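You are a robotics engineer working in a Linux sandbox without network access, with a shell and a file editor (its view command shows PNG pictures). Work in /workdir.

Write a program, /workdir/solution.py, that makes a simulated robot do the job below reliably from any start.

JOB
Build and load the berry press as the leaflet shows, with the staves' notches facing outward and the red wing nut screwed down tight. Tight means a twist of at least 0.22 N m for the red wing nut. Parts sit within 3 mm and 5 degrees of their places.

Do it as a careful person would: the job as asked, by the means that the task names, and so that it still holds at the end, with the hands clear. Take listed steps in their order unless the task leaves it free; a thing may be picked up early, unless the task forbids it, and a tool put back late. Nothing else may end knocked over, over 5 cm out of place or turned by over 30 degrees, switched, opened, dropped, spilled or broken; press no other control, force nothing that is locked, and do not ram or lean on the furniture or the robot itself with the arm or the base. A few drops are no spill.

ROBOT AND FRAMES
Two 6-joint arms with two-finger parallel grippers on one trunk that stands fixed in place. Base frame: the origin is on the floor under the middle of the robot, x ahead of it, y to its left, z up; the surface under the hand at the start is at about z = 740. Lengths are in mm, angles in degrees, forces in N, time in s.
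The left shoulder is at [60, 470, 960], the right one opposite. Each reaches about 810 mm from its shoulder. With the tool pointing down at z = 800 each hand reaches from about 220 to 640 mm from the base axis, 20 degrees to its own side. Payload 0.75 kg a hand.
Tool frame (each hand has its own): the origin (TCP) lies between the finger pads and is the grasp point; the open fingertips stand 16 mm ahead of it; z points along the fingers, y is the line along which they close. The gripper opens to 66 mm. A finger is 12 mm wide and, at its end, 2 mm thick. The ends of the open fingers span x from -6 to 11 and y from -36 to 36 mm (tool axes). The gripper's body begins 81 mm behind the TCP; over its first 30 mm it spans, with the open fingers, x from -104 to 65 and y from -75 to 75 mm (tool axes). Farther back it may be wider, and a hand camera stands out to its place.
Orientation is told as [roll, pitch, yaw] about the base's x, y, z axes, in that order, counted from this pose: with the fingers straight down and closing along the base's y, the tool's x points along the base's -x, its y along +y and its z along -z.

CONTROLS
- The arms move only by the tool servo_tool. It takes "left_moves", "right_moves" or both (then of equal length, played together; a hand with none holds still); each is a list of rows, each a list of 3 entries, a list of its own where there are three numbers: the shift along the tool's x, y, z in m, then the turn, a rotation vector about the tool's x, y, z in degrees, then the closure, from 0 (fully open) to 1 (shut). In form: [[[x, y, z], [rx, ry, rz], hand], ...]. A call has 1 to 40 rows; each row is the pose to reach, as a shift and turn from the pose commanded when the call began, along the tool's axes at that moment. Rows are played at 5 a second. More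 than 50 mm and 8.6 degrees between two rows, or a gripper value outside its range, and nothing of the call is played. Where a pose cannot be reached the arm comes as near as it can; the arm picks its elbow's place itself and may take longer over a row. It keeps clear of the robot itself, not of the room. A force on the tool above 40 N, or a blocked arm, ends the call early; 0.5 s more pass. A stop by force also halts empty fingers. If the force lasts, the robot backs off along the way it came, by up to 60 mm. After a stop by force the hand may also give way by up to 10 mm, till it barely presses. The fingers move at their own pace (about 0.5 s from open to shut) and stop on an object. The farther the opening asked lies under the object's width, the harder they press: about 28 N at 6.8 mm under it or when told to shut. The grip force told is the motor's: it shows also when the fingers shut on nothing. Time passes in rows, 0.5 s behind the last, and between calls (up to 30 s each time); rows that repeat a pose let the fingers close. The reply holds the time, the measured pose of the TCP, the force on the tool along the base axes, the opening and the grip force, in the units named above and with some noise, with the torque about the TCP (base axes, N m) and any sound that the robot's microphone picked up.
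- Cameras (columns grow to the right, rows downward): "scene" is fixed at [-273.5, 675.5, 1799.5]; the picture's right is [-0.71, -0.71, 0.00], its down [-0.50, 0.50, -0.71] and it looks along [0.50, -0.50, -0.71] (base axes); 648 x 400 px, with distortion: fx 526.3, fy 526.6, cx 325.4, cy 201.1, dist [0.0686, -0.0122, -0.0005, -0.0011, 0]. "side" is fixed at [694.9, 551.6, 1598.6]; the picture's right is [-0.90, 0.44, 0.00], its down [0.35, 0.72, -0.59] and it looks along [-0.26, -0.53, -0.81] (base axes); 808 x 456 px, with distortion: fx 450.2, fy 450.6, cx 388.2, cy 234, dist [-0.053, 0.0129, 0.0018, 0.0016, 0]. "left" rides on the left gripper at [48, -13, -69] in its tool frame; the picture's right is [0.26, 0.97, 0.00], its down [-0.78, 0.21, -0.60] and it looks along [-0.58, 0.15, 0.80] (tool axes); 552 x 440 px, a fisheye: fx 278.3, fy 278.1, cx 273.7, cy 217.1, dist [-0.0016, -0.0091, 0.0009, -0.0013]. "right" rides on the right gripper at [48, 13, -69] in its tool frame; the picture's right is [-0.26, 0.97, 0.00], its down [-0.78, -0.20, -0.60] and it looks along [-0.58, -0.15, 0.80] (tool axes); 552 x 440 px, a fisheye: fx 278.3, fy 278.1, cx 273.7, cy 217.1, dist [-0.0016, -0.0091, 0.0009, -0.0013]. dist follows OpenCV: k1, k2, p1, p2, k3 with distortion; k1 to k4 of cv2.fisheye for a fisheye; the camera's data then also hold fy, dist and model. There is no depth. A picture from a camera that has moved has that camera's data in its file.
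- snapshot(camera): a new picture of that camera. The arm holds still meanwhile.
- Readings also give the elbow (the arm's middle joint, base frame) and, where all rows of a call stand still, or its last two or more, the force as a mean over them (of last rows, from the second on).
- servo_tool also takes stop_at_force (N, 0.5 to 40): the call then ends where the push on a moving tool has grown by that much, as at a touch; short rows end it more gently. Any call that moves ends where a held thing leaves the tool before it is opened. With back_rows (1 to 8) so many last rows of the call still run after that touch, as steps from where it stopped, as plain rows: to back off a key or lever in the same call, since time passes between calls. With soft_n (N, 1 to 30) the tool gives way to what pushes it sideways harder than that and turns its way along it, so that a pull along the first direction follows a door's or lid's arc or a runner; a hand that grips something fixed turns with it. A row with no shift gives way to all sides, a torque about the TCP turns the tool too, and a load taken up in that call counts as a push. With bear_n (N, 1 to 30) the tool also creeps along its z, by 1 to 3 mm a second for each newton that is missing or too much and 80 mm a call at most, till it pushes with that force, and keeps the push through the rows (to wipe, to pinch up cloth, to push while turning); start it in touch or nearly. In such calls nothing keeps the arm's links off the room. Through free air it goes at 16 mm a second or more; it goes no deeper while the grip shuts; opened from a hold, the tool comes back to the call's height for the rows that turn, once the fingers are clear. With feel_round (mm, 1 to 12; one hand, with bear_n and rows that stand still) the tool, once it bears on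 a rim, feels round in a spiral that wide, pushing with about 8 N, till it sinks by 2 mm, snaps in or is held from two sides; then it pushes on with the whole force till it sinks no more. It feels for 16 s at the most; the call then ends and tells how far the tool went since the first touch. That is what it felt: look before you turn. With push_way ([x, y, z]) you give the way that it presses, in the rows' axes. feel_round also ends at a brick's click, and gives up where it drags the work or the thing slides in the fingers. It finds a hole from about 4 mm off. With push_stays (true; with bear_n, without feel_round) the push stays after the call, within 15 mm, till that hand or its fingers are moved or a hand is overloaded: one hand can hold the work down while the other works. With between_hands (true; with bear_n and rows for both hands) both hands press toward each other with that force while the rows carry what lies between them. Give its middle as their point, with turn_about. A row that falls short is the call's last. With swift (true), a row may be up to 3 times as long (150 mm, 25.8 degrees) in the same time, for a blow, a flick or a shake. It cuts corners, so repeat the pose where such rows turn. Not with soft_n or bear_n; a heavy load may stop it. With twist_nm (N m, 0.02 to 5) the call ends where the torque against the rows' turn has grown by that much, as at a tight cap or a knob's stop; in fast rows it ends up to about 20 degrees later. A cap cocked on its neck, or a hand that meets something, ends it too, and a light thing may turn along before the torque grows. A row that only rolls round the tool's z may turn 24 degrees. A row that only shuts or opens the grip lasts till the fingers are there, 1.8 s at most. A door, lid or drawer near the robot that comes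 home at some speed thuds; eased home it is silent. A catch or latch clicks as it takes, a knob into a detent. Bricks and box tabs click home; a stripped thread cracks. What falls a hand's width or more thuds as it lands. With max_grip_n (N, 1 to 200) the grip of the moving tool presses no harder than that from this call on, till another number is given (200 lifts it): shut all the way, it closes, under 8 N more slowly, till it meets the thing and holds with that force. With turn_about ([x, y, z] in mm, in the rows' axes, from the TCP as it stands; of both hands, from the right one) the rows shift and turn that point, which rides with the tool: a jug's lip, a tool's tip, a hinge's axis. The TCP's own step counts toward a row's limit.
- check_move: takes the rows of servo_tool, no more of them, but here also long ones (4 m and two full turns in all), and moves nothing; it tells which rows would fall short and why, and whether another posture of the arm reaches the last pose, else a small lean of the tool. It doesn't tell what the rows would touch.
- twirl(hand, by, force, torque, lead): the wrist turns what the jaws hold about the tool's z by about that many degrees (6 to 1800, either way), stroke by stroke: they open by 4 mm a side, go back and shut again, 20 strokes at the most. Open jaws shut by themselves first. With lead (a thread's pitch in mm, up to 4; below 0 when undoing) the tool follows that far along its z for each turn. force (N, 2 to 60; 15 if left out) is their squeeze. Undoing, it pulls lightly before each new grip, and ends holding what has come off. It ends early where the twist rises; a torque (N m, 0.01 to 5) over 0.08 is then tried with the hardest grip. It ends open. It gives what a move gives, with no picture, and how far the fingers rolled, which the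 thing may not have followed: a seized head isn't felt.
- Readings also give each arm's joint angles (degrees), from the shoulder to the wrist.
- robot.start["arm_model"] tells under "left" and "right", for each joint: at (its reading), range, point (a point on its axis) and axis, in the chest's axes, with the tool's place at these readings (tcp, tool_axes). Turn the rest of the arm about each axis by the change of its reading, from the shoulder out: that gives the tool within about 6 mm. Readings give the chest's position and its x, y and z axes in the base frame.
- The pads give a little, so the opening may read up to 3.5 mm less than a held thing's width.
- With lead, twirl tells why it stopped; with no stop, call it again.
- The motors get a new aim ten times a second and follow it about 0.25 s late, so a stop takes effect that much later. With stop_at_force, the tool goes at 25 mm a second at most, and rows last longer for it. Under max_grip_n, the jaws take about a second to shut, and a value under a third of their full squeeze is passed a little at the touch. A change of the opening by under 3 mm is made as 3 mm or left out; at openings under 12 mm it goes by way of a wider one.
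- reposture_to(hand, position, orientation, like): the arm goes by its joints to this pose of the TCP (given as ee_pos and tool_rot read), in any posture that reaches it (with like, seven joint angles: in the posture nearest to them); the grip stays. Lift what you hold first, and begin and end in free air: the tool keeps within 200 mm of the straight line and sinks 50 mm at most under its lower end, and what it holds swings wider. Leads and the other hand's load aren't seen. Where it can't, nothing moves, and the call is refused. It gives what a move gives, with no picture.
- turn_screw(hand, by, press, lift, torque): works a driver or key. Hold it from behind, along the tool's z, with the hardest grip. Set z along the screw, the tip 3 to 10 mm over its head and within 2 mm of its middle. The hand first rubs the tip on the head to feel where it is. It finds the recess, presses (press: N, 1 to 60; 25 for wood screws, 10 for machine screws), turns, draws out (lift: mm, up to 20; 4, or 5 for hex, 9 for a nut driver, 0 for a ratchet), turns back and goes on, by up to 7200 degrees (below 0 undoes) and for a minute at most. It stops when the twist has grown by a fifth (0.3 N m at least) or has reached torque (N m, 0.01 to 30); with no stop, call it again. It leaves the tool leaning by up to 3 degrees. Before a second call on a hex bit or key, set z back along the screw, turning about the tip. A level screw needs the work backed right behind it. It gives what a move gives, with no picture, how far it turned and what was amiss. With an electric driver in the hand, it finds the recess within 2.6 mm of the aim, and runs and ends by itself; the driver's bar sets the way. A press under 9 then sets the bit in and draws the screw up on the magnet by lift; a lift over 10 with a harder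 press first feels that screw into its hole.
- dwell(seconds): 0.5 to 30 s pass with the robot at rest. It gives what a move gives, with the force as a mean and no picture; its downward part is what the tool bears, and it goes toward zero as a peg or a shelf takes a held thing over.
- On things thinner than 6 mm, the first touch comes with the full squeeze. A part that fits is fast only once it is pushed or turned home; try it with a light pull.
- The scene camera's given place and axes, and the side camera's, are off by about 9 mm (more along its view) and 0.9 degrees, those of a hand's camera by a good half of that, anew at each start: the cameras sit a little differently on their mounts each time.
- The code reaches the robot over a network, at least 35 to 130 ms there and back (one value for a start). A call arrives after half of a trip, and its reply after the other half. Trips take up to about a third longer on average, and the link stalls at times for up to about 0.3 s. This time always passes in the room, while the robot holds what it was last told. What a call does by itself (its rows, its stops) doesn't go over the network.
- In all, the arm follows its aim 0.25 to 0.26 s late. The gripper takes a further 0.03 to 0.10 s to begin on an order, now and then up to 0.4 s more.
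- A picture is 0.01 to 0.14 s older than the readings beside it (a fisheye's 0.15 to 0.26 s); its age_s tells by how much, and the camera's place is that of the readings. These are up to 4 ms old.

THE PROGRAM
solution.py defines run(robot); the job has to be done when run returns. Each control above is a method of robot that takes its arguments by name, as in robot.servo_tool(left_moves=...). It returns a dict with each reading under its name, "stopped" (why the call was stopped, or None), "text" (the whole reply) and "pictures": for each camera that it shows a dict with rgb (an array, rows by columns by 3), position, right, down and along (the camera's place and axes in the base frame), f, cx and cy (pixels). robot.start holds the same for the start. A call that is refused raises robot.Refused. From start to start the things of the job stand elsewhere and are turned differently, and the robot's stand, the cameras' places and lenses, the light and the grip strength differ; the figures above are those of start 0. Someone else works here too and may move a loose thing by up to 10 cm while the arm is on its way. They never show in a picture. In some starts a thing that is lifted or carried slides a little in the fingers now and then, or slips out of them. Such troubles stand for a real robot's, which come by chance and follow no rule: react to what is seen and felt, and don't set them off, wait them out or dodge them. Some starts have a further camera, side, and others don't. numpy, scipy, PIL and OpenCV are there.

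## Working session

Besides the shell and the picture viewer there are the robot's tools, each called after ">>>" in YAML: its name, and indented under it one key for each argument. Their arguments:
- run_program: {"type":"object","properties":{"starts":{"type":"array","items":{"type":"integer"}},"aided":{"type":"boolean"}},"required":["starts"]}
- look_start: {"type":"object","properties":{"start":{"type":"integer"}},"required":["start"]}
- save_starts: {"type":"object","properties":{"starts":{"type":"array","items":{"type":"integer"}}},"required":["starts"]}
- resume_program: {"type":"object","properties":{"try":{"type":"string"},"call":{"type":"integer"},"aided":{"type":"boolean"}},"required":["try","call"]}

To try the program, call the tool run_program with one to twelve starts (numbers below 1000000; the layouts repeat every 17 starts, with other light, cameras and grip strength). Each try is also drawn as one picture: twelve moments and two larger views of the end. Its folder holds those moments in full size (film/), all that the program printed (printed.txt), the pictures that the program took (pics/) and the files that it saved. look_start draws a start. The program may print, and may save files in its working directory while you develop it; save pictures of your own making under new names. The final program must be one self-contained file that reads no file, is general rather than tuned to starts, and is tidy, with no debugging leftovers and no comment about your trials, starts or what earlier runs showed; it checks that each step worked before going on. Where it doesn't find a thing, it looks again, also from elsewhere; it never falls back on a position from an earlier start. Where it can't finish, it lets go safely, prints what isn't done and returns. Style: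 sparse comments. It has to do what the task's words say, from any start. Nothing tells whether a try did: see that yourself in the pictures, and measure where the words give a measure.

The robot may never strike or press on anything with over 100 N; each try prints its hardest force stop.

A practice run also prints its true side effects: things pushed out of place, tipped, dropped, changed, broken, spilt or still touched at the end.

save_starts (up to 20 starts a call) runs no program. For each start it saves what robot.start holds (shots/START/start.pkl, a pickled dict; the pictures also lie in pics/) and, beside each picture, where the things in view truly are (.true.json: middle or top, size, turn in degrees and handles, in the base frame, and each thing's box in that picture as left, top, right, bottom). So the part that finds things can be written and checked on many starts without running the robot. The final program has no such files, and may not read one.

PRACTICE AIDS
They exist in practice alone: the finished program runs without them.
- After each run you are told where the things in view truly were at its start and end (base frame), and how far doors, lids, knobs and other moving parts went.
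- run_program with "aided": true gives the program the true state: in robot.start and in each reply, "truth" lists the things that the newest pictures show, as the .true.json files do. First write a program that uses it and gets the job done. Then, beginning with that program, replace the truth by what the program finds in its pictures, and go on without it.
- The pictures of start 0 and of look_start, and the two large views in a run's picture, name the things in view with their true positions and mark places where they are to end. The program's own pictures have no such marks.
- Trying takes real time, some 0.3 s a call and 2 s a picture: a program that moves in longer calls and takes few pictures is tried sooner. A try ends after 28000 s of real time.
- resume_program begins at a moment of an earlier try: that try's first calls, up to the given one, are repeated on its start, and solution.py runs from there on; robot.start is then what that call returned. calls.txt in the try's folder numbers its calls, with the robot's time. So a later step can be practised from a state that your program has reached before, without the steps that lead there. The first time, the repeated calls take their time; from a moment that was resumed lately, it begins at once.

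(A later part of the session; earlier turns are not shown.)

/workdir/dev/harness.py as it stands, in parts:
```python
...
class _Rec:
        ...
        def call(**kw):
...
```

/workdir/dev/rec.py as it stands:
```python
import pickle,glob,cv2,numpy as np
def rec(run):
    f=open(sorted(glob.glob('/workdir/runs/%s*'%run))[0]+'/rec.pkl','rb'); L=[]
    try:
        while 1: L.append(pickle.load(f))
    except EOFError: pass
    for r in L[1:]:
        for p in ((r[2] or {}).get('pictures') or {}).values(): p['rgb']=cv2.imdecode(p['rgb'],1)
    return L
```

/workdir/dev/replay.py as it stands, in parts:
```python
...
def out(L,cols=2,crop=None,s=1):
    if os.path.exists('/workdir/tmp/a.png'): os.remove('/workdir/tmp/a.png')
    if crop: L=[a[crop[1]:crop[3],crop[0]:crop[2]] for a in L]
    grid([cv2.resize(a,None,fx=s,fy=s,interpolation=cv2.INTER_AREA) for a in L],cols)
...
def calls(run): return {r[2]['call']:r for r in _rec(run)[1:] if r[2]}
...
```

```bash
cd /workdir && W=175 ./lg 031_start72 . | awk -F'[[ ]' '$2>=275' | grep -v 'arrived\|settled\|gate\|aim \|grip 0\|sunk\|plan' | head -90
```

```text
[278 461] PLACED stave score 0.63 [0.1 0.3 -0.2 1.6 -0.6]
[278 461] seated stave score 0.63 [0.1 0.3 -0.2 1.6 -0.6] 
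[278 461] move left 0 lean 0 [556.1 459.4 748] [448 216.7 790] True
[281 469] sight stave score 0.62 merit 0.35 [0.2 -0.7 0 -0.4 0.9 -0.4] [1.4 0.4 5 -0.1 -0.4 0.2]
[287 478] gripped 7.40 8.60 19.90 [0.7 -0.6 2.2 -0.4 -0.4 0.2]
[289 482] STOPPED stopped in row 5 (left hand): the held thing left the tool; the commanded pose is now the measured one
[289 482] RECOVER stave held dropped [556.9 460.7 965.7] 0.00
[293 489] LOST stave [555.5 455.8 748]
[293 489] move left 0 lean 0 [498.2 443.9 748] [448 216.7 790] True
[295 492] sight stave score 0.65 merit 0.44 [0.2 0 0 -0.4 0.6 -0.2] [1.5 0.1 2.8 0.2 -0.1 0.1]
[298 497] gripped 7.80 8.60 20.00 [0.3 -0.2 0.4 0.1 0.1 0.2]
[316 521] PLACED stave score 0.66 [0 -0.1 1.3 0.8 0]
[316 521] seated stave score 0.66 [0 -0.1 1.3 0.8 0] 
[316 521] move left 11 lean 0 [509.5 401.4 748] [374.3 147 790] True
[319 526] sight stave score 0.66 merit 0.34 [0.4 1.2 0 1.2 -0.5 -1.5] [1.2 -0.1 1.5 0 -0.5 0.2]
[322 531] gripped 7.80 8.60 20.20 [0 1 -0.6 0.2 0.1 -0.1]
[333 548] PLACED stave score 0.67 [0.1 -0.2 -0.7 1.6 -1.7]
[333 548] seated stave score 0.67 [0.1 -0.2 -0.7 1.6 -1.7] 
[333 548] move left 0 lean 0 [567.5 416.9 748] [409.5 211.7 790] True
[337 556] sight stave score 0.49 merit 0.16 [-0.1 0.3 0 -0.7 0.4 -1.7] [1.8 1 -1.6 0.1 0.2 0.2]
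[342 564] gripped 7.80 8.60 20.20 [-0.4 0.6 0.6 0.2 -0.2 0]
[353 580] PLACED stave score 0.64 [-0.2 -0.5 1.9 0.5 -0.1]
[353 580] seated stave score 0.64 [-0.2 -0.5 1.9 0.5 -0.1] 
[355 583] search
[357 585] search
[359 587] search (0.16, array([559.3, 447.8, 748 , 111.7]), 0) (0.15, array([548.9, 451.7, 748 , -114.8]), 0) (0.13, array([559 , 447.9, 748 , -68.9]), 0)
[361 590] search
[373 604] search (0.45, array([549.3, -64.5, 745.9, 60.2]), 90) (0.42, array([555.8, -69.8, 745.2, 149.2]), 90) (0.31, array([562.4, 465.2, 748 , -106.9]), 0)
[373 604] move left 11 lean 0 [562.4 465.2 748] [381.4 185.1 790] True
[376 611] sight stave score 0.23 merit 0.02 [1 -0.7 0 0.5 0.2 -0.2] [6.5 5.2 0.2 0.2 -0.1 0]
[376 611] LOST stave [562.4 465.2 748]
[378 614] search
[380 616] search (0.25, array([551.6, 458.9, 748 , -112.3]), 0) (0.22, array([554.1, 459.9, 748 , -57.9]), 0) (0.21, array([544.2, 456.2, 748 , 62]), 0)
[382 618] search
[384 620] search
[396 634] search (0.35, array([563.7, 464.9, 748 , -107]), 0) (0.33, array([563.4, 464.9, 748 , 72.1]), 0) (0.3, array([551 , -102 , 742.5, -11.8]), 90)
[396 634] move left 13 lean 12 [563.7 464.9 748] [381.4 185.1 790] True
[398 640] sight stave score 0.19 merit 0.02 [1.1 -1.2 0 0.5 0.1 -0.9] [10.7 5 0.2 0.2 -0.2 0.1]
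[398 640] LOST stave [563.7 464.9 748]
[400 643] search
[402 645] search (0.24, array([555.6, 459.7, 748 , 108]), 0) (0.23, array([552.7, 459.5, 748 , -110.5]), 0) (0.21, array([554.7, 460.2, 748 , -58.8]), 0)
[404 647] search
[406 649] search
[418 663] search (0.35, array([563.1, 464.8, 748 , -107.3]), 0) (0.29, array([566.6, 466.3, 748 , -21.7]), 0) (0.28, array([596.8, 448.5, 745.2, 79.4]), 90)
[418 663] move left 2 lean 12 [563.1 464.8 748] [381.4 185.1 790] True
[420 669] sight stave score 0.24 merit 0.04 [0.4 -1.1 0 -0.4 -0.1 0.1] [8.2 0.3 -1.9 0 -0.4 0]
[420 669] LOST stave [563.1 464.8 748]
[422 673] search
[424 675] search (0.23, array([554.3, 460.5, 748 , -56.7]), 0) (0.22, array([557 , 460.6, 748 , -77.8]), 0) (0.21, array([544.6, 456.7, 748 , 62.9]), 0)
[426 678] search
[428 680] search
[440 694] search (0.33, array([562.6, 465.3, 748 , -105.4]), 0) (0.31, array([561.9, 465 , 748 , 72.7]), 0) (0.29, array([562.7, 465.4, 748 , -56.8]), 0)
[440 694] move left 11 lean 0 [562.6 465.3 748] [381.4 185.1 790] True
[442 699] sight stave score 0.24 merit 0.02 [1.2 -0.6 0 -0.1 -0.1 -0.2] [6.4 7.4 0.4 0.3 -0.3 0]
[442 699] LOST stave [562.6 465.3 748]
[444 702] search
[446 704] search (0.23, array([551.3, 458.7, 748 , -111.3]), 0) (0.22, array([553.9, 459.8, 748 , -56.1]), 0) (0.2, array([551.1, 458 , 748 , 152.5]), 0)
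[448 706] search
[450 709] search
[462 722] search (0.33, array([563 , 464.7, 748 , -105.9]), 0) (0.3, array([609.3, 470.9, 740.3, 103.9]), 90) (0.29, array([563.4, 464.9, 748 , -56.9]), 0)
[462 722] move left 12 lean 12 [563 464.7 748] [381.4 185.1 790] True
[464 728] sight stave score 0.23 merit 0.08 [1 -0.3 0 0.3 0.7 -0.3] [4.2 6.4 -0.4 0 0 0]
[464 728] LOST stave [563 464.7 748]
[466 731] search
[468 733] search (0.23, array([552.2, 459.1, 748 , -111.2]), 0) (0.2, array([554.4, 460 , 748 , -56.4]), 0) (0.15, array([559.3, 461 , 748 , 152.4]), 0)
[470 736] search
[472 738] search
[484 751] search (0.4, array([604.5, 469.7, 743.9, 103.5]), 90) (0.35, array([563 , 465.3, 748 , -106.2]), 0) (0.31, array([563.1, 465.4, 748 , -56.6]), 0)
[486 758] study 90 [0.1 0.1 0.1 0.1 0.1 0 0.1 0.1]
[488 760] study 135 [0.2 0.1 0.2 0.1 0.2 0.1 0.2 0.2]
[490 764] study 45 [0.3 0.2 0.3 0.2 0.3 0.2 0.4 0.4]
[492 768] study -45 [0.4 0.3 0.4 0.3 0.4 0.3 0.5 0.6]
[494 772] study -135 [0.5 0.4 0.5 0.4 0.5 0.4 0.7 0.7]
[496 775] study -90 [0.6 0.5 0.6 0.5 0.6 0.5 0.7 0.8]
[496 775] RIGHT stave cost 8.9 2167 0.00
[496 775] move left 181 lean 30 [650.8 480.9 754.5] [415.3 560 740] False
[498 789] sight stave score 0.18 merit 0.03 [-0.8 5.4 0.8 0.3 -0.3 3.1] [1.4 -2 -0.2 -0.1 0 -0.1]
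[498 789] LOST stave [650.8 480.9 754.5]
[500 792] search
[502 794] search (0.8, array([544 , 499.1, 741.8, 105.4]), 90) (0.11, array([552.3, 503.2, 738.7, 14.6]), 90) (0.1, array([532.9, 452.5, 748 , -75.5]), 0)
[504 798] study 135 [0.7 0.4 0.6 0.3 0.5 0.4 0.6 0.4]
[507 808] study 45 [1.3 0.8 0.9 0.6 1 0.8 1.1 0.7]
[509 812] study -45 [2.1 1.2 1.4 1 1.5 1.1 1.6 1.1]
[511 816] study -135 [2.8 1.5 2.1 1.2 2.2 1.4 2.2 1.5]
[513 819] study -90 [3.4 1.9 2.8 1.5 2.9 1.8 2.8 2.1]
[513 819] RIGHT stave cost inf 0 False
[513 819] Traceback (most recent call last):
<run_path>.Unfinished: no way was found to move the stave
[514 822] END real 1078
```

```bash
cd /workdir && W=175 ./lg 031_start74 . | awk -F'[[ ]' '$2>=380' | grep -v 'arrived\|settled\|plan' | head -100
```

```text
[382 640] gripped 14.60 15 33.20 [-0.6 0.2 1 0 0 0]
[385 648] grip 0.62 0.63 [0 0.1 0.5 0.1 0.4 0]
[385 648] aim 0.59 [0.3 -0.6 2.1 0.1 -0.2 -0.4]
[389 654] grip 0.32 0.59 [-0.6 0.5 0.8 1.2 -5 1]
[389 654] aim 0.61 [-0.3 -0.1 0 0.2 -0.2 -0.2]
[389 654] gate [-1.2 -1.7 -0.5 -2.3 4.7 -0.9]
[394 659] grip 0.59 0.60 [0.1 0 0.1 0 0.1 0.1]
[394 659] aim 0.61 [0.2 0.2 -0.1 -0.2 0.1 0.1]
[394 659] gate [-0.3 0.2 -0.4 0.4 -0.2 -0.2]
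[395 661] sunk to 32 [0.2 -0.2 -37.4 0.3 -0.3 -0.3] [2.2 -1.8 2.9]
[396 662] sunk to 32 [0.1 0.2 -35.4 0.3 -0.2 -0.3] [0.4 0.9 3]
[397 663] sunk to 32 [0.2 0.8 -33.8 0.4 -0.2 -0.5] [3.5 -3 6]
[401 666] sunk to 32 [0.4 0.8 -31.6 0.4 -0.1 -0.2] [10 -9.7 5.8]
[402 668] sunk to 29 [0.9 1.1 -30.3 0.2 0 -0.1] [0.2 -1.2 6.6]
[403 668] grip 0.31 0.57 [-0.3 0 -0.5 2.3 -5.7 1.4]
[403 668] SNAGGED (5.235564933314451, 11.045074838664002)
[406 673] grip 0.60 0.63 [0 -0.2 0.1 -0.6 -0.2 0.3]
[406 673] aim 0.60 [0.5 -1.2 1.4 0.1 -0.1 -0.3]
[410 679] grip 0.40 0.67 [0.6 -0.1 1 -0.7 -3.3 1.2]
[410 679] aim 0.62 [-0.7 1 -0.4 0 -0.3 0.1]
[410 679] SNAGGED (7.307427025383939, 14.443022087767487)
[414 688] sunk to -2 [-1.2 0.3 -1.1 0 0.4 -0.2] [-1.5 -0.1 6.3]
[418 694] move left 47 lean 24 [429 240 740] [402.2 86.5 852] True
[420 696] sight half board score 0.70 merit 0.29 [0 0.1 0 0 0 -0.2] [0 0 0 -0.2 0.1 0]
[424 702] gripped 14.60 15 32.60 [-0.3 0.6 0.9 0.1 0.5 0.1]
[427 708] grip 0.60 0.75 [0.9 0.1 -2.4 0.5 1.1 1.4]
[427 708] aim 0.59 [0.7 -0.6 0.6 0.2 0.1 -0.2]
[432 713] grip 0.71 0.70 [0 0 0.1 0.1 -0.1 0]
[432 713] aim 0.61 [-1.1 0.8 -0.1 0 -0.3 0.2]
[432 713] gate [0.5 -0.8 0.5 0.1 0.4 -0.1]
[433 715] sunk to 32 [0.5 -1.1 -36.5 0.1 0.5 0] [10.1 -9.6 1.8]
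[435 717] sunk to 32 [0 0.2 -34.6 0.3 0.6 -0.2] [5.4 -3.7 4.6]
[436 718] sunk to 32 [1.2 0.8 -32.2 0.3 0.4 -0.3] [4.2 -3.6 5.5]
[437 719] sunk to 29 [1.2 1 -30.4 0.3 0.5 -0.5] [7.2 -6.2 7.3]
[438 719] grip 0.38 0.67 [-0.2 0.5 0.3 2.6 -4.8 0.9]
[438 719] SNAGGED (5.228606254692451, 5.793804833000094)
[441 724] grip 0.66 0.78 [0.1 -0.7 -0.4 -1 0.3 -0.2]
[441 724] aim 0.59 [1 -0.5 1.3 0 0.3 0.1]
[446 730] grip 0.75 0.75 [0 0 0.1 -0.1 -0.1 0]
[446 730] aim 0.60 [-1.5 0.7 -0.9 0.2 -0.5 0.1]
[446 730] gate [1.5 -0.3 -1.1 0.1 0.4 -0.2]
[448 731] grip 0.77 0.78 [0 0 0 0 0 0]
[448 731] aim 0.59 [-0.2 -0.3 0.3 -0.1 0.1 0.1]
[448 731] gate [0.5 -0.2 -1.2 0.4 0.8 0.3]
[449 733] sunk to 32 [0.4 -0.5 -41.1 0.3 0.8 0.4] [-11 9.1 -3]
[450 734] sunk to 32 [0.2 -0.2 -39.8 0.5 0.9 0.5] [5.6 -5 2.7]
[451 735] sunk to 32 [0.2 0 -38 0.5 0.9 0.6] [5.1 -3.8 2.4]
[452 736] sunk to 32 [0.1 0 -37.5 0.5 1 0.6] [4.6 -4.1 1.9]
[453 737] sunk to 32 [-0.1 0 -36.8 0.6 1.1 0.5] [5.4 -3.3 3.9]
[454 739] sunk to 29 [1 1.5 -31.5 0.5 1 -0.1] [1.7 -1.7 9.9]
[455 739] grip 0.49 0.71 [-0.3 0.6 0.7 2.4 -3.4 0.7]
[460 744] sunk to 24 [2.1 4 -25.6 -0.1 1.3 -0.2] [-10.3 7 5.3]
[461 744] grip 0.47 0.66 [0.2 0.4 0.6 2.4 -2.6 0.4]
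[461 744] SNAGGED (8.681420534537958, 12.680090577520303)
[466 755] sunk to -2 [-0.7 1.7 -5 -0.5 0.1 -1] [-8.8 6.4 16.7]
[467 756] sunk to -2 [0 1.6 -3.2 -0.8 -0.2 -1.3] [-10.5 7.4 19.5]
[471 763] move left 58 lean 24 [429 240 740] [402.2 86.5 852] True
[473 766] sight half board score 0.67 merit 0.22 [0.9 3.2 0 0 0 1.3] [-0.7 1.3 -0.4 -0.1 0.1 0]
[476 770] gripped 14.60 15 33.00 [0.5 -0.1 -0.6 0.1 0.1 0.1]
[478 775] STOPPED stopped in row 10 (left hand): the held thing left the tool; the commanded pose is now the measured one
[478 775] RECOVER half board held dropped [445.6 183.8 996.6] 0.00
[482 782] LOST half board [438.4 182 740]
[484 785] search (0.13, array([516.7, 414.2, 740 , 80.6]), 0) (0.11, array([539.1, 194.8, 740 , 46.4]), 0) (0.11, array([205.1, 42.8, 740 , 114]), 0)
[486 787] search (0.1, array([222.7, 113.5, 740 , 89.2]), 0) (0.09, array([222 , 125 , 740 , -89.7]), 0) (0.09, array([514 , 261.8, 740 , 126.9]), 0)
[488 789] search (0.1, array([534.7, 162.4, 740 , 115.9]), 0) (0.09, array([506.2, 297.8, 740 , 79.5]), 0) (0.08, array([508.2, 294.5, 740 , -94.4]), 0)
[490 792] search (0.14, array([535.6, 196.1, 740 , 49.9]), 0) (0.11, array([225.2, -79.3, 740 , -112.4]), 0) (0.08, array([221.1, -59 , 740 , -60.8]), 0)
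[502 806] search (0.14, array([530.5, 187.7, 740 , 50.2]), 0) (0.14, array([532.7, 438.8, 740 , 19.8]), 0) (0.13, array([550.7, 203.5, 740 , 49.5]), 0)
[515 823] search (0.11, array([221 , 68.3, 740 , 90.1]), 0) (0.11, array([222.1, 38.7, 740 , -90.3]), 0) (0.09, array([572.5, 281.3, 740 , -82.8]), 0)
[532 844] search (0.13, array([220 , -50.7, 740 , 91.1]), 0) (0.13, array([518.4, 413.3, 740 , -95]), 0) (0.12, array([224.4, 110.3, 740 , 89.2]), 0)
[549 867] search (0.14, array([222.2, -68.3, 740 , -90]), 0) (0.13, array([221.5, 10 , 740 , 90.1]), 0) (0.1, array([216.6, 58.2, 740 , 89.5]), 0)
[549 867] Traceback (most recent call last):
<run_path>.Slipped: stopped in row 10 (left hand): the held thing left the tool; the commanded pose is now the measured one
During handling of the above exception, another exception occurred:
<run_path>.Unfinished: the half board was not found again
[550 870] END real 1195
```

```bash
cd /workdir && cat dev/ov.py; ls runs/031_start72/pics | sed -n '1,3p;$p'; ls runs/031_start72/film | head -20
```

```text
"""ov.py RUN cols scale name... [CROP=l,t,r,b env, in 2x px]"""
import sys,glob,os,cv2
from tools import grid
d=sorted(glob.glob('/workdir/runs/%s*'%sys.argv[1]))[0]; s=float(sys.argv[3]); L=[]
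crop=[int(x) for x in os.environ.get('CROP','100,200,1004,880').split(',')]
for n in sys.argv[4:]:
    for f in sorted(glob.glob(f'{d}/ov/{int(n):03d}_*'))[-1:]:
        a=cv2.imread(f)[crop[1]:crop[3],crop[0]:crop[2]]; a=cv2.resize(a,None,fx=s,fy=s,interpolation=cv2.INTER_AREA); cv2.putText(a,n,(4,14),0,.5,(0,255,255)); L.append(a)
if os.path.exists('/workdir/tmp/a.png'): os.remove('/workdir/tmp/a.png')
grid(L,int(sys.argv[2]))
000_left.json
000_left.png
000_right.json
561_left.png
00_0s.png
01_24s.png
02_100s.png
03_127s.png
04_158s.png
05_196s.png
06_274s.png
07_344s.png
08_427s.png
09_531s.png
10_728s.png
11_822s.png
```

```bash
cd /workdir/dev && cat > pc.py <<'EOF'
"""pc.py RUN cols scale call... : raw pictures, upright [CROP=l,t,r,b]"""
import sys,os
from replay import *
run=sys.argv[1]; s=float(sys.argv[3]); L=[]; C=calls(run)
for n in sys.argv[4:]:
    p=list(C[int(n)][2]['pictures'].values())[0]; a=p['rgb']
    a=(255*(a[::-1,::-1,::-1]/255.)**.7).astype(np.uint8)
    if os.environ.get('CROP'): l,t,r,b=map(int,os.environ['CROP'].split(',')); a=a[t:b,l:r]
    a=cv2.resize(a,None,fx=s,fy=s,interpolation=cv2.INTER_CUBIC if s>1 else cv2.INTER_AREA); cv2.putText(a,n,(4,14),0,.5,(0,255,255)); L.append(a)
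out(L,int(sys.argv[2]))
EOF
python3 pc.py 031_start72 3 0.8 355 357 376 484 502 507 && cp ../tmp/a.png ../tmp/b.png && python3 pc.py 031_start74 3 0.8 484 486 488 490
```

```text
(no output)
```

View /workdir/tmp/b.png

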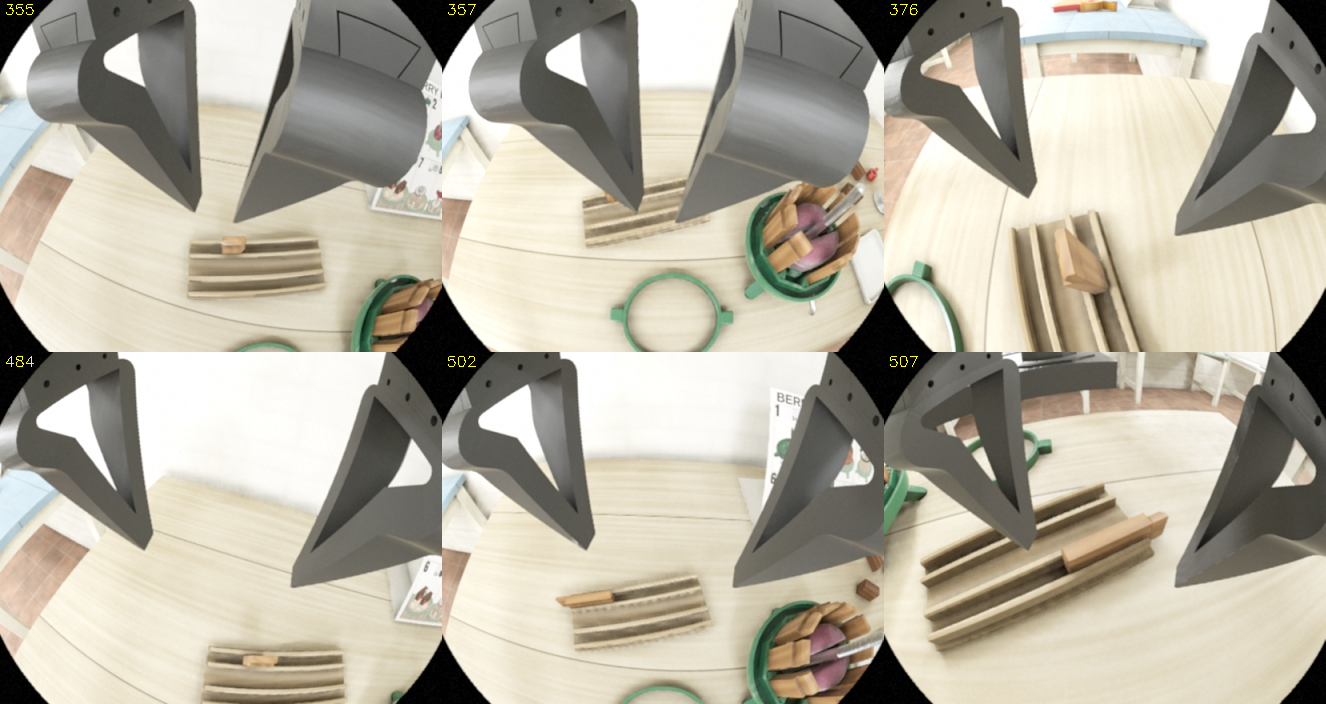

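View /workdir/tmp/a.png

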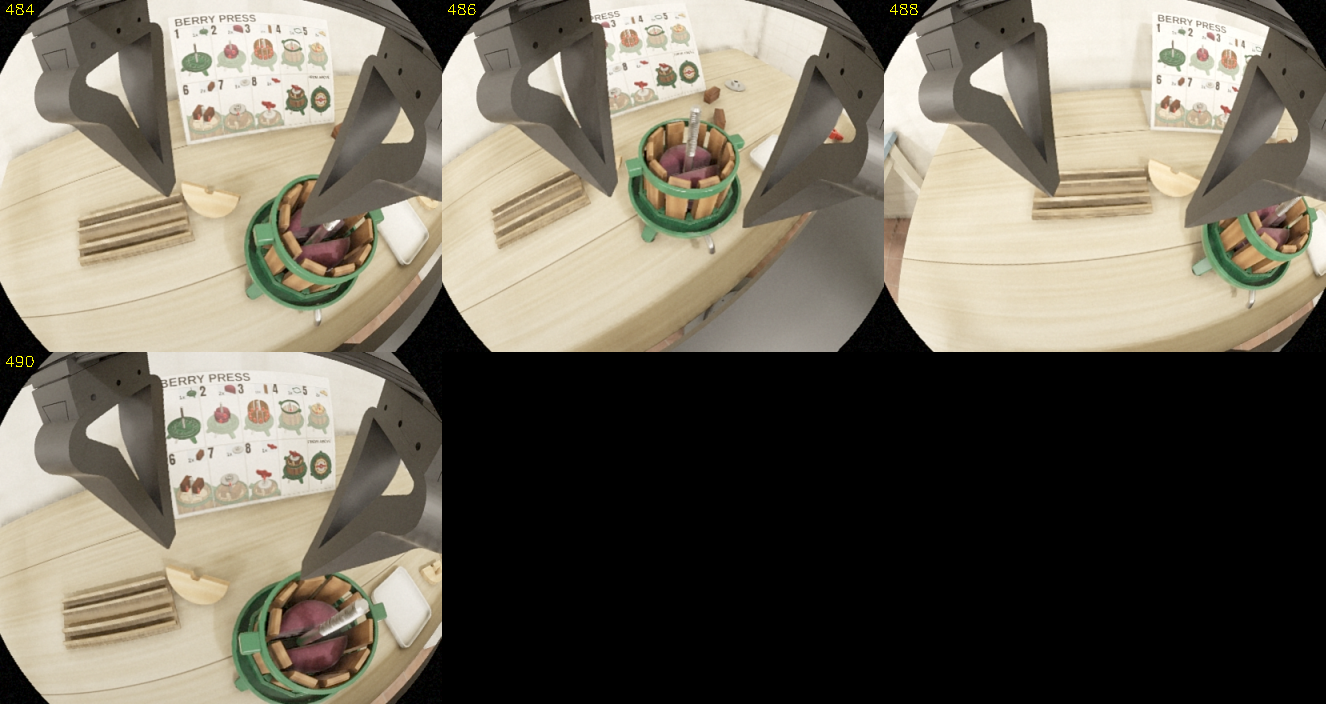

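```bash
cd /workdir/runs && for d in 01[6-9]_* 02[0-8]_* 031_*; do f=$d/log.txt; [ -f $f ] || continue; grep -n 'left the tool' $f | grep STOPPED | while IFS=: read n rest; do prev=$(head -$n $f | grep -E 'gripped|rim|\] move ' | tail -2 | cut -c1-60 | tr '\n' '|'); nx=$(tail -n +$n $f | grep RECOVER | head -1 | cut -c1-80); echo "$d $prev $(echo $rest | cut -c1-40) $nx"; done; done | grep -v ' rim' | sed -E 's/ +/ /g' | cut -c1-260; ls -d 01[6-9]_* 02[0-8]_* 031_* | wc -l
```

```text
017_start5 [261 393] move left 0 lean 2 [516.8 522.1 748. ] [406.7 224.|[267 402] gripped 7.60 8.60 21.90 [-0.2 0. 0. -0.2 0. | [268 404] STOPPED stopped in row 6 (left 
018_start0 [131 195] move right 86 lean 35 [ 341.4 -187.1 744. ] [304.|[137 207] gripped 35.60 33.62 16.00 [ 1.1 -1.2 -0.1 0.1 -0.| [139 211] STOPPED stopped in row 5 (righ [139 211] RECOVER pulp bag held dropped [ 333.8 -144.3 888.3] 0.00
018_start12 [320 472] move left 9 lean 0 [528.7 240.7 748. ] [342.7 23.|[327 486] gripped 7.40 8.60 25.30 [-0.4 0.8 0.7 0.3 0.6 | [329 490] STOPPED stopped in row 3 (left [329 490] RECOVER stave held dropped [530.2 239.4 942.4] 0.00
019_start0 [618 973] move left 0 lean 0 [248.4 -60. 740. ] [336.4 67.|[626 991] gripped 33.50 33.20 27.90 [ 0.2 1.1 -0.6 0.2 -0.| [734 1181] STOPPED stopped in row 22 (le 
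019_start7 [77 128] move right 21 lean 24 [ 229.3 -279. 744. ] [339.7|[84 144] gripped 36.10 34.70 15.80 [ 0.8 -0. -0.6 -0.1 -0.2| [86 148] STOPPED stopped in row 4 (right [86 148] RECOVER pulp bag held dropped [ 240.3 -254.8 923.5] 0.00
021_start19 [44 79] move left 48 lean 24 [351.3 -70.4 744. ] [487.1 181.|[50 93] gripped 36.00 34.70 15.80 [ 0.1 -0. -1.8 0. 0.1 | [52 98] STOPPED stopped in row 8 (left h [52 98] RECOVER pulp bag held dropped [ 366.7 -30.4 1020.8] 0.00
022_start27 [185 290] move left 82 lean 13 [318. 78.6 786. ] [321.9 8|[191 303] gripped 34.30 33.62 16.20 [ 1. 2.3 -1.5 0.2 0.| [193 307] STOPPED stopped in row 5 (left [193 307] RECOVER pulp bag held dropped [322. 51.6 983.8] 7.00
023_start25 [312 418] move left 82 lean 13 [472.5 163.7 789.1] [471.7 16|[318 431] gripped 34.10 33.62 15.70 [-0.6 -0.3 -0.4 0. 0.| [320 434] STOPPED stopped in row 1 (left [320 434] RECOVER pulp bag held dropped [467.1 191.5 873. ] 0.00
023_start27 [241 336] move left 84 lean 24 [378.4 78.5 788.8] [377. 7|[250 354] gripped 34.60 33.62 16.30 [ 0.1 -1.3 0.1 -0.9 -0.| [252 358] STOPPED stopped in row 5 (left [252 358] RECOVER pulp bag held dropped [379.2 109.7 989.5] 0.00
024_start39 [314 483] move left 25 lean 0 [340.6 391.2 740. ] [384.1 165|[322 497] gripped 24.60 24.50 24.00 [ 0.6 -0.6 -0.3 0.2 -0.| [324 500] STOPPED stopped in row 1 (left [324 500] RECOVER hoop held dropped [352.8 471.5 787.8] 0.00
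024_start42 [439 695] move left 28 lean 12 [312.5 0. 740. ] [470. 15|[445 710] gripped 14.40 15 33.30 [ 0.3 -0.2 -0.8 0. 0.1 -| [447 714] STOPPED stopped in row 5 (left [447 714] RECOVER half board held dropped [349.7 14.7 908.1] 0.00
024_start42 [453 723] move left 28 lean 12 [335.1 2.4 740. ] [470. 15|[461 737] gripped 14.40 15 33.20 [ 0.4 -0.7 -0.3 -0.2 0. -| [463 740] STOPPED stopped in row 5 (left [463 740] RECOVER half board held dropped [358.7 14.6 914.3] 0.00
024_start43 [475 741] move left 25 lean 0 [365. 363.1 740. ] [427.3 150|[481 752] gripped 24.80 24.50 24.50 [-1.1 -0.6 -0.6 0. 0.| [483 756] STOPPED stopped in row 6 (left [483 756] RECOVER hoop held dropped [379.8 423.8 913.9] 0.00
025_start46 [329 531] move left 25 lean 0 [347.4 300.8 740. ] [365.6 81|[336 544] gripped 24.60 24.50 31.20 [-0.2 -0.1 0.2 0.2 0.| [338 549] STOPPED stopped in row 9 (left [338 549] RECOVER hoop held dropped [393.3 307.8 964.3] 0.00
028_start65 [346 587] move left 0 lean 0 [484.3 439.4 748. ] [388.4 49.|[352 599] gripped 7.50 8.60 28.20 [ 1. -0.5 0.7 0.1 -0.2 | [354 604] STOPPED stopped in row 11 (lef [354 604] RECOVER stave held dropped [504.6 348.2 966.5] 0.00
031_start72 [278 461] move left 0 lean 0 [556.1 459.4 748. ] [448. 216.|[287 478] gripped 7.40 8.60 19.90 [ 0.7 -0.6 2.2 -0.4 -0.4 | [289 482] STOPPED stopped in row 5 (left [289 482] RECOVER stave held dropped [556.9 460.7 965.7] 0.00
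031_start74 [471 763] move left 58 lean 24 [429. 240. 740.] [402.2 86.5|[476 770] gripped 14.60 15 33.00 [ 0.5 -0.1 -0.6 0.1 0.1 | [478 775] STOPPED stopped in row 10 (lef [478 775] RECOVER half board held dropped [445.6 183.8 996.6] 0.00
74
```

```bash
cd /workdir && cat src/18_shape.py src/30_view.py src/32_colours.py src/35_fit.py
```

```text
# ---------------------------------------------------------------- shapes

class Shape:
    """Convex pieces and turned profiles, with points along their edges."""

    def __init__(self, colour=None):
        self.colour, self.cover = colour, self
        self.edges = np.zeros((0, 14))
        self.hulls, self.cones, self.corners, self.faces, self.skins = [], [], [], [], {}

    def add_edges(self, P, T, Na, Nb, crease, weight):
        n = len(P)
        cols = [np.broadcast_to(c, (n, 3)) for c in (P, T, Na, Nb)]
        self.edges = np.vstack([self.edges, np.c_[(*cols, np.full(n, crease), np.full(n, weight))]])

    def hull(self, points, step=4.0, weight=1.0, sharp=20.0, keep=None):
        points = np.asarray(points, float)
        h = ConvexHull(points)
        self.hulls.append(h.equations[np.unique(h.equations.round(4), axis=0, return_index=True)[1]])
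        self.corners.append(points[h.vertices])
        self.faces.extend(points[h.simplices])
        for i, tri in enumerate(h.simplices if weight else []):
            for k, j in enumerate(h.neighbors[i]):
                na, nb = h.equations[i, :3], h.equations[j, :3]
                if j < i or na @ nb > 0.9999:
                    continue
                a, b = points[np.delete(tri, k)]
                n = int(norm(b - a) / step + 0.7)
                if n and (keep is None or keep(a, b)):
                    P = a + np.outer((np.arange(n) + 0.5) / n, b - a)
                    self.add_edges(P, unit(b - a), na, nb, na @ nb < np.cos(np.radians(sharp)), weight)
        return self

    def box(self, x, y, z, at=np.eye(4), **options):
        return self.hull(apply(at, [(a, b, c) for a in x for b in y for c in z]), **options)

    def prism(self, section, x, at=np.eye(4), **options):
        """A section in y and z, drawn out along x."""
        return self.hull(apply(at, [(a, b, c) for a in x for b, c in section]), **options)

    def lathe(self, profile, centre=(0.0, 0.0), step=4.0, weight=1.0, sharp=20.0, hide=()):
        """A closed profile of (r, z), counterclockwise, turned about an upright axis."""
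        prof = np.asarray(profile, float)
        side = unit(np.roll(prof, -1, 0) - prof)
        normals = np.c_[side[:, 1], -side[:, 0]]
        for i, (r, z) in enumerate(prof):
            nxt = prof[(i + 1) % len(prof)]
            if max(r, nxt[0]) > 0:
                self.cones.append([*centre, r, z, *nxt, *normals[i], step, weight])
            if r > 0:
                n = int(2 * np.pi * r / step) + 6
                a = (np.arange(n) + 0.37 * i) * 2 * np.pi / n
                out = np.c_[np.cos(a), np.sin(a), 0 * a]
                P = out * r + [*centre, z]
                na, nb = (out * m[0] + EZ * m[1] for m in (normals[i - 1], normals[i]))
                self.corners.append(P[::max(1, n // 16)])
                if weight and i not in hide:
                    crease = normals[i - 1] @ normals[i] < np.cos(np.radians(sharp))
                    self.add_edges(P, np.cross(EZ, out), na, nb, crease, weight)
        return self

    def outline(self, eye):
        """Edge points that face the eye: place, direction, outward normal (0 at creases), weight."""
        E = self.edges
        to_eye = unit(eye - E[:, :3])
        fa, fb = (E[:, 6:9] * to_eye).sum(1), (E[:, 9:12] * to_eye).sum(1)
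        rim = fa * fb < 0
        ok = rim | ((E[:, 12] > 0) & (np.minimum(fa, fb) > 0))
        rows = [np.c_[E[:, :6], unit(E[:, 6:9] + E[:, 9:12]) * rim[:, None], E[:, 13]][ok]]
        for cx, cy, r0, z0, r1, z1, a, b, step, weight in self.cones:
            e = eye - [cx, cy, 0]
            c = (r0 - b * (e[2] - z0) / a) / np.hypot(e[0], e[1] + 1e-9) if a > 0.3 and weight else 2
            n = int(np.hypot(r1 - r0, z1 - z0) / step + 0.5)
            for s in (-1, 1) if abs(c) < 1 and n else ():
                out = polar(heading(e) + s * np.degrees(np.arccos(c)))
                p0, p1 = out * r0 + [cx, cy, z0], out * r1 + [cx, cy, z1]
                P = p0 + np.outer((np.arange(n) + 0.5) / n, p1 - p0)
                rows.append(np.c_[P, np.tile(np.r_[unit(p1 - p0), out * a + EZ * b, weight], (n, 1))])
        return np.vstack(rows)

    def hides(self, eye, P, slack=0.5):
        """Which of the points lie behind this shape as seen from the eye."""
        hidden = np.zeros(len(P), bool)
        D = P - eye
        length = np.linalg.norm(D, axis=1)
        D = D / length[:, None]
        mid, size = self.ball()
        along = D @ (mid - eye)
        near = np.flatnonzero((norm(mid - eye) ** 2 - along ** 2 < size ** 2) & (length > along - size))
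        D, end, hit = D[near], length[near] - slack, hidden[near]
        with np.errstate(divide='ignore', invalid='ignore'):
            for planes in self.hulls if len(near) else ():
                rate = D @ planes[:, :3].T
                t = -(planes[:, :3] @ eye + planes[:, 3] + 0.05) / rate
                enter, leave = np.where(rate < 0, t, 0).max(1), np.where(rate >= 0, t, 1e9).min(1)
                hit |= enter < np.minimum(leave, end)
            for cx, cy, r0, z0, r1, z1, a, b, _, _ in self.cones if len(near) else ():
                e = eye - [cx, cy, 0]
                if abs(a) < 1e-6:
                    roots = [(z0 - e[2]) / D[:, 2]]
                else:
                    k, m = r0 - b * (e[2] - z0) / a, -b * D[:, 2] / a
                    A, B = (D[:, :2] ** 2).sum(1) - m * m, D[:, :2] @ e[:2] - k * m
                    root = np.sqrt(B * B - A * (e[:2] @ e[:2] - k * k) - 1e-3)
                    roots = [(-B - root) / A, (-B + root) / A]
                for t in roots:
                    X = e + D * t[:, None]
                    s = (np.hypot(X[:, 0], X[:, 1]) - r0) / (r1 - r0) if abs(a) < 1e-6 else (X[:, 2] - z0) / (z1 - z0)
                    hit |= (t > 0) & (t < end - slack) & (s >= 0) & (s <= 1)
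        hidden[near] = hit
        return hidden

    def ball(self):
        if not hasattr(self, 'points'):
            self.points = np.vstack(self.corners)
            self.middle = (self.points.min(0) + self.points.max(0)) / 2
            self.size = np.linalg.norm(self.points - self.middle, axis=1).max() + 2
        return self.middle, self.size

    def skin(self, step):
        """Points all over the surface, about a step apart."""
        if step not in self.skins:
            P = []
            for a, b, c in self.faces:
                n = int(max(norm(a - b), norm(b - c), norm(c - a)) / step * 1.5) + 1
                u, v = np.triu_indices(n + 1)
                P.append(a + np.outer(u, b - c) / n + np.outer(v, c - a) / n)
            for cx, cy, r0, z0, r1, z1, *_ in self.cones:
                for r, z in np.linspace((r0, z0), (r1, z1), int(np.hypot(r1 - r0, z1 - z0) / step) + 2):
                    a = np.linspace(0, 2 * np.pi, int(2 * np.pi * r / step) + 2)
                    P.append(np.c_[cx + r * np.cos(a), cy + r * np.sin(a), z + 0 * a])
            P = np.vstack(P)
            P = P[np.argsort(-np.linalg.norm(P - self.ball()[0], axis=1))]
            self.skins[step] = P[np.unique(np.floor(P / step), axis=0, return_index=True)[1]]
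        return self.skins[step]


# ---------------------------------------------------------------- pictures

class Lens:
    def __init__(self, pic):
        self.f = np.array([pic['f'], pic.get('fy', pic['f'])])
        self.c = np.array([pic['cx'], pic['cy']])
        self.k = np.asarray(pic.get('dist', np.zeros(5)), float)
        self.fisheye = pic.get('model') == 'fisheye'
        self.size = np.array(pic['rgb'].shape[1::-1])

    def project(self, Q):
        k = self.k
        r = np.hypot(Q[..., 0], Q[..., 1]) + 1e-9
        if self.fisheye:
            a = np.minimum(np.arctan2(r, Q[..., 2]), 1.5)
            m = a * (1 + a ** 2 * (k[0] + a ** 2 * (k[1] + a ** 2 * (k[2] + a ** 2 * k[3]))))
        else:
            a = np.minimum(r / np.maximum(Q[..., 2], 1e-3), 1.5)
            m = a * (1 + a ** 2 * (k[0] + a ** 2 * k[1]))
        return Q[..., :2] * (m / r)[..., None] * self.f + self.c

    def rays(self, uv):
        K = np.array([[self.f[0], 0, self.c[0]], [0, self.f[1], self.c[1]], [0, 0, 1]])
        undistort = cv2.fisheye.undistortPoints if self.fisheye else cv2.undistortPoints
        xy = undistort(np.asarray(uv, float).reshape(-1, 1, 2), K, self.k).reshape(-1, 2)
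        return unit(np.c_[xy, np.ones(len(xy))])

    def inside(self, uv, margin=3):
        ok = (uv > margin).all(-1) & (uv < self.size - 1 - margin).all(-1)
        return ok & (np.linalg.norm((uv - self.c) / self.f, axis=-1) < 1.0) if self.fisheye else ok


def sample(image, uv):
    uv = np.asarray(uv, np.float32)
    flat = uv.reshape(-1, 2)
    rows = -(-len(flat) // 1024)
    grid = np.resize(flat, (max(rows, 1), 1024, 2)) if len(flat) else np.zeros((1, 1024, 2), np.float32)
    out = cv2.remap(image, grid, None, cv2.INTER_LINEAR, borderMode=cv2.BORDER_REPLICATE)
    return out.reshape(-1, *image.shape[2:])[:len(flat)].reshape(*uv.shape[:-1], *image.shape[2:])


def above(x, level, soft):
    return np.clip((x - level) / (2 * soft) + 0.5, 0, 1)


def between(x, low, high, soft):
    return above(x, low, soft) - above(x, high, soft)


# Tones are logarithms, counted from the table's colour.
COLOURS = {
    'green': lambda light, red, blue: above(-red, 0.22, 0.08),
    'dark': lambda light, red, blue: above(-light, 0.5, 0.25),
    'steel': lambda light, red, blue: 0.5 + 0 * light,
    'oak': lambda light, red, blue: above(red, 0.16, 0.05) * above(-blue, 0.1, 0.06),
    'glossy oak': lambda light, red, blue: between(red, 0.13, 0.6, 0.07),
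    'tan': lambda light, red, blue: above(red, 0.05, 0.08) * (1 - above(red + blue, 0.42, 0.08)),
    'walnut': lambda light, red, blue: between(red, 0.19, 0.55, 0.05) * between(blue, -0.3, 0.08, 0.05),
    'pale walnut': lambda *tones: np.maximum(COLOURS['walnut'](*tones), 0.6 * COLOURS['tan'](*tones)),
    'red': lambda light, red, blue: above(red - blue, 0.4, 0.1) * above(red, 0.55, 0.1),
    'berry': lambda light, red, blue: between(red, 0.08, 0.74, 0.05) * above(blue - np.minimum(0.4 * red, 0.1), 0.03, 0.05),
    'glossy berry': lambda light, red, blue: above(red, 0.05, 0.1) * above(red + blue, 0.15, 0.15),
    'pale berry': lambda *tones: np.maximum(COLOURS['glossy berry'](*tones), 0.7 * above(tones[1], -0.16, 0.06)),
    'beech': lambda light, red, blue: above(red - blue + np.maximum(0.17 * light, 0.35 * light), 0.085, 0.07) * above(-red, -0.21, 0.04),
    'grey': lambda light, red, blue: above(blue - red, 0.11, 0.05) * between(red, -0.2, 0.08, 0.04),
    'table': lambda light, red, blue: between(red, -0.08, 0.1, 0.02) * between(blue, -0.18, 0.11, 0.02) * above(light, -0.9, 0.1),
    'paper': lambda light, red, blue: above(blue - red, 0.16, 0.04) * above(light, -0.5, 0.1),
}
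ON_TABLE = {'oak': 'glossy oak', 'berry': 'glossy berry', 'walnut': 'pale walnut'}
ON_PRESS = {'oak': 'tan', 'berry': 'pale berry', 'walnut': 'pale walnut'}


class View:
    """A picture, with its camera's mount on the tool and the tool's estimated pose."""

    def __init__(self, pic, tool, mount, white=np.zeros(3), own=()):
        self.pic, self.lens = pic, Lens(pic)
        self.tool, self.mount, self.own = tool, mount, list(own)
        logs = np.log(cv2.GaussianBlur(pic['rgb'].astype(np.float32), (0, 0), 0.6) + 10) - np.float32(white)
        r, g, b = np.moveaxis(logs, 2, 0)
        self.tones = np.dstack([(r + g + b) / 3, r - g, b - g])
        self.masks = {}

    @property
    def camera(self):
        return self.tool @ self.mount

    def project(self, P):
        return self.lens.project(apply(inv(self.camera), P))

    def on_level(self, uv, z):
        D = self.lens.rays(uv) @ self.camera[:3, :3].T
        eye = self.camera[:3, 3]
        return eye + D * ((z - eye[2]) / np.minimum(D[:, 2], -1e-3))[:, None]

    def mask(self, colour):
        if colour not in self.masks:
            self.masks[colour] = COLOURS[colour](*np.moveaxis(self.tones, 2, 0)).astype(np.float32)
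        return self.masks[colour]

    def clear(self):
        """1 where the picture shows neither the lens's rim nor the hand."""
        if 'clear' not in self.masks:
            mask = self.lens.inside(np.dstack(np.meshgrid(*map(np.arange, self.lens.size))), 0).astype(np.float32)
            for shape, T, _ in solids(self, []):
                for corners in shape.cover.corners:
                    P = (corners + (corners[:, None] - corners) * np.linspace(0, 1, 6)[:, None, None, None]).reshape(-1, 3)
                    cv2.fillConvexPoly(mask, cv2.convexHull(self.project(apply(T, P)).astype(np.int32)), 0)
            self.masks['clear'] = mask
        return self.masks['clear']


class Body:
    """Shapes whose common pose a fit may change by about sigma, along and about the axes of a pivot."""

    def __init__(self, parts, T, sigma=0.0, held=False, pivot=None, seen=1.0):
        self.parts = [(parts, np.eye(4))] if isinstance(parts, Shape) else parts
        self.held, self.seen, self.prior = held, seen, T
        self.pivot = pivot if pivot is not None else np.eye(4) if held else pose(*T[:3, 3], yaw_of(T))
        self.sigma = np.maximum(np.broadcast_to(sigma, 6), 1e-3)
        self.d = np.zeros(6)
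        self.score, self.count, self.spread = 0.0, 0, self.sigma

    @property
    def T(self):
        return self.pivot @ motion(self.d) @ inv(self.pivot) @ self.prior

    def placed(self, view):
        return view.tool @ self.T if self.held else self.T


def solids(view, bodies):
    return [(shape, body.placed(view) @ at, body.seen) for body in bodies + view.own for shape, at in body.parts]


def covered(eye, P, things):
    hidden = np.zeros(len(P), bool)
    for shape, T, seen in things:
        M = inv(T)
        hidden[~hidden] = (shape if seen else shape.cover).hides(apply(M, eye), apply(M, P[~hidden]))
    return hidden


class Trace:
    """The edge points of one shape that a view shows, and the steps in the picture near them."""

    def __init__(self, view, shape, T, things, cropped=True):
        eye = view.camera[:3, 3]
        E = shape.outline(apply(inv(T), eye))
        E[:, :9] = np.c_[apply(T, E[:, :3]), E[:, 3:6] @ T[:3, :3].T, E[:, 6:9] @ T[:3, :3].T]
        E = E[view.lens.inside(view.project(E[:, :3]))] if cropped else E[np.abs(E[:, 6:9]).sum(1) > 0]
        E = E[~covered(eye, E[:, :3], things)]
        self.colour, self.P, self.uv = shape.colour, E[:, :3], view.project(E[:, :3])
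        along = view.project(self.P + 0.1 * E[:, 3:6]) - self.uv
        self.normal = unit(along) @ [[0, 1], [-1, 0]]
        self.normal[((view.project(self.P + 0.1 * E[:, 6:9]) - self.uv) * self.normal).sum(1) < 0] *= -1
        self.weight = E[:, 9] * np.minimum(1, np.linalg.norm(along, axis=1) / 0.07)
        self.rim = np.abs(E[:, 6:9]).sum(1) > 0
        if self.rim.any():
            beyond = eye + 1500 * view.lens.rays((self.uv + 2.5 * self.normal)[self.rim]) @ view.camera[:3, :3].T
            self.rim[self.rim] = ~covered(eye, beyond, [t for t in things if t[0].colour == shape.colour])

    def search(self, view, reach):
        s = np.arange(-reach - 4, reach + 5.0)
        line = self.uv[:, None] + s[:, None] * self.normal[:, None]
        side = (self.normal @ [[0, 1], [-1, 0]])[:, None] * 1.2
        tones = sum(sample(view.tones, line + k * side) for k in (-1, 0, 1)) / 3
        step = np.linalg.norm((tones[:, 2:] - tones[:, :-2]) * [1.0, 1.5, 1.5], axis=2)
        a, b, c = step[:, 2:-4], step[:, 3:-3], step[:, 4:-2]
        self.place = s[4:-4] + np.clip(0.5 * (a - c) / np.minimum(a - 2 * b + c, -1e-6), -0.5, 0.5)
        self.strength = np.where((b >= a) & (b > c) & (b > 0.025), b ** 2 / (b ** 2 + 0.07 ** 2), 0)
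        m = sample(view.mask(self.colour), line)
        inner, outer = (m[:, 1:-7] + m[:, 2:-6]) / 2, (m[:, 6:-2] + m[:, 7:-1]) / 2
        self.strength *= np.where(self.rim[:, None], (0.02 + inner) * (1 - 0.9 * outer), 0.4 * (0.05 + inner * outer))
        self.strength *= view.lens.inside(line[:, 4:-4], 2)

    def pull(self, view, X, width):
        """How far off the nearby steps lie, how well they match, and how that changes with each point."""
        now = view.project(X)
        miss = self.place - ((now - self.uv) * self.normal).sum(1)[:, None]
        like = self.strength * np.exp(-0.5 * (miss / width) ** 2)
        total = like.sum(1)
        grad = np.stack([((view.project(X + 0.1 * e) - now) * self.normal).sum(1) for e in np.eye(3)], 1) / 0.1
        return (like * miss).sum(1) / (total + 1e-9), total, grad


def fit(view, bodies, tool_sigma=0.0, reach=10, finest=0.8):
    """Moves the bodies and the view's tool pose till the bodies' edges lie on the picture's."""
    hand = Body([], view.tool, tool_sigma, pivot=pose(*view.tool[:3, 3]))
    watched = [b for b in bodies if b.seen]
    free = [hand] + [b for b in watched if b.sigma.max() > 0.01]
    stiffness = np.concatenate([b.sigma ** -2.0 for b in free])
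    width = reach / 2
    while True:
        things, traces = solids(view, bodies), []
        for b in watched:
            for shape, at in b.parts:
                trace = Trace(view, shape, b.placed(view) @ at, things)
                trace.search(view, int(2.5 * width) + 1)
                traces.append((b, trace, apply(inv(b.placed(view)), trace.P)))
        for w in np.maximum(width * np.array([1, 1, 0.8, 0.65, 0.55]), finest):
            H, g = np.diag(stiffness), -stiffness * np.concatenate([b.d for b in free])
            for b in watched:
                b.count = b.matched = 1e-9
            for b, trace, P in traces:
                X = apply(b.placed(view), P)
                miss, total, grad = trace.pull(view, X, w)
                weight = trace.weight * np.where(trace.rim, 1, min(1, (1.5 / w) ** 2))
                trust = weight * total / (total + 0.08)
                b.count, b.matched = b.count + weight.sum(), b.matched + trust.sum()
                trust *= b.seen * np.minimum(1, 0.25 + total) / (4 * min(w, 2.5) ** 2)
                J = np.zeros((len(X), len(g)))
                for i, f in enumerate(free):
                    if f is b or (f is hand and not b.held):
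                        G = view.tool @ f.pivot if f.held else f.pivot
                        arm = np.radians(np.cross(X - apply(G, f.d[:3]), grad))
                        J[:, 6 * i:6 * i + 6] = np.c_[grad @ G[:3, :3], arm @ G[:3, :3]] * (1 if f is b else -1)
                H += J.T @ (J * trust[:, None])
                g += J.T @ (trust * miss)
            for b, step in zip(free, np.linalg.solve(H, g).reshape(-1, 6)):
                b.d = b.d + step
            view.tool = hand.T
        if width <= finest:
            break
        width = max(width * 0.5, finest)
    for b in watched:
        b.score = b.matched / (b.count + 1)
    for b, spread in zip(free, np.sqrt(np.diag(np.linalg.inv(H))).reshape(-1, 6)):
        b.spread = spread
    view.score = sum(b.matched for b in watched if not b.held) / sum([1] + [b.count for b in watched if not b.held])
    view.spread, view.knowledge = hand.spread, np.linalg.inv(np.linalg.inv(H)[:6, :6]) - np.diag(stiffness[:6])
```

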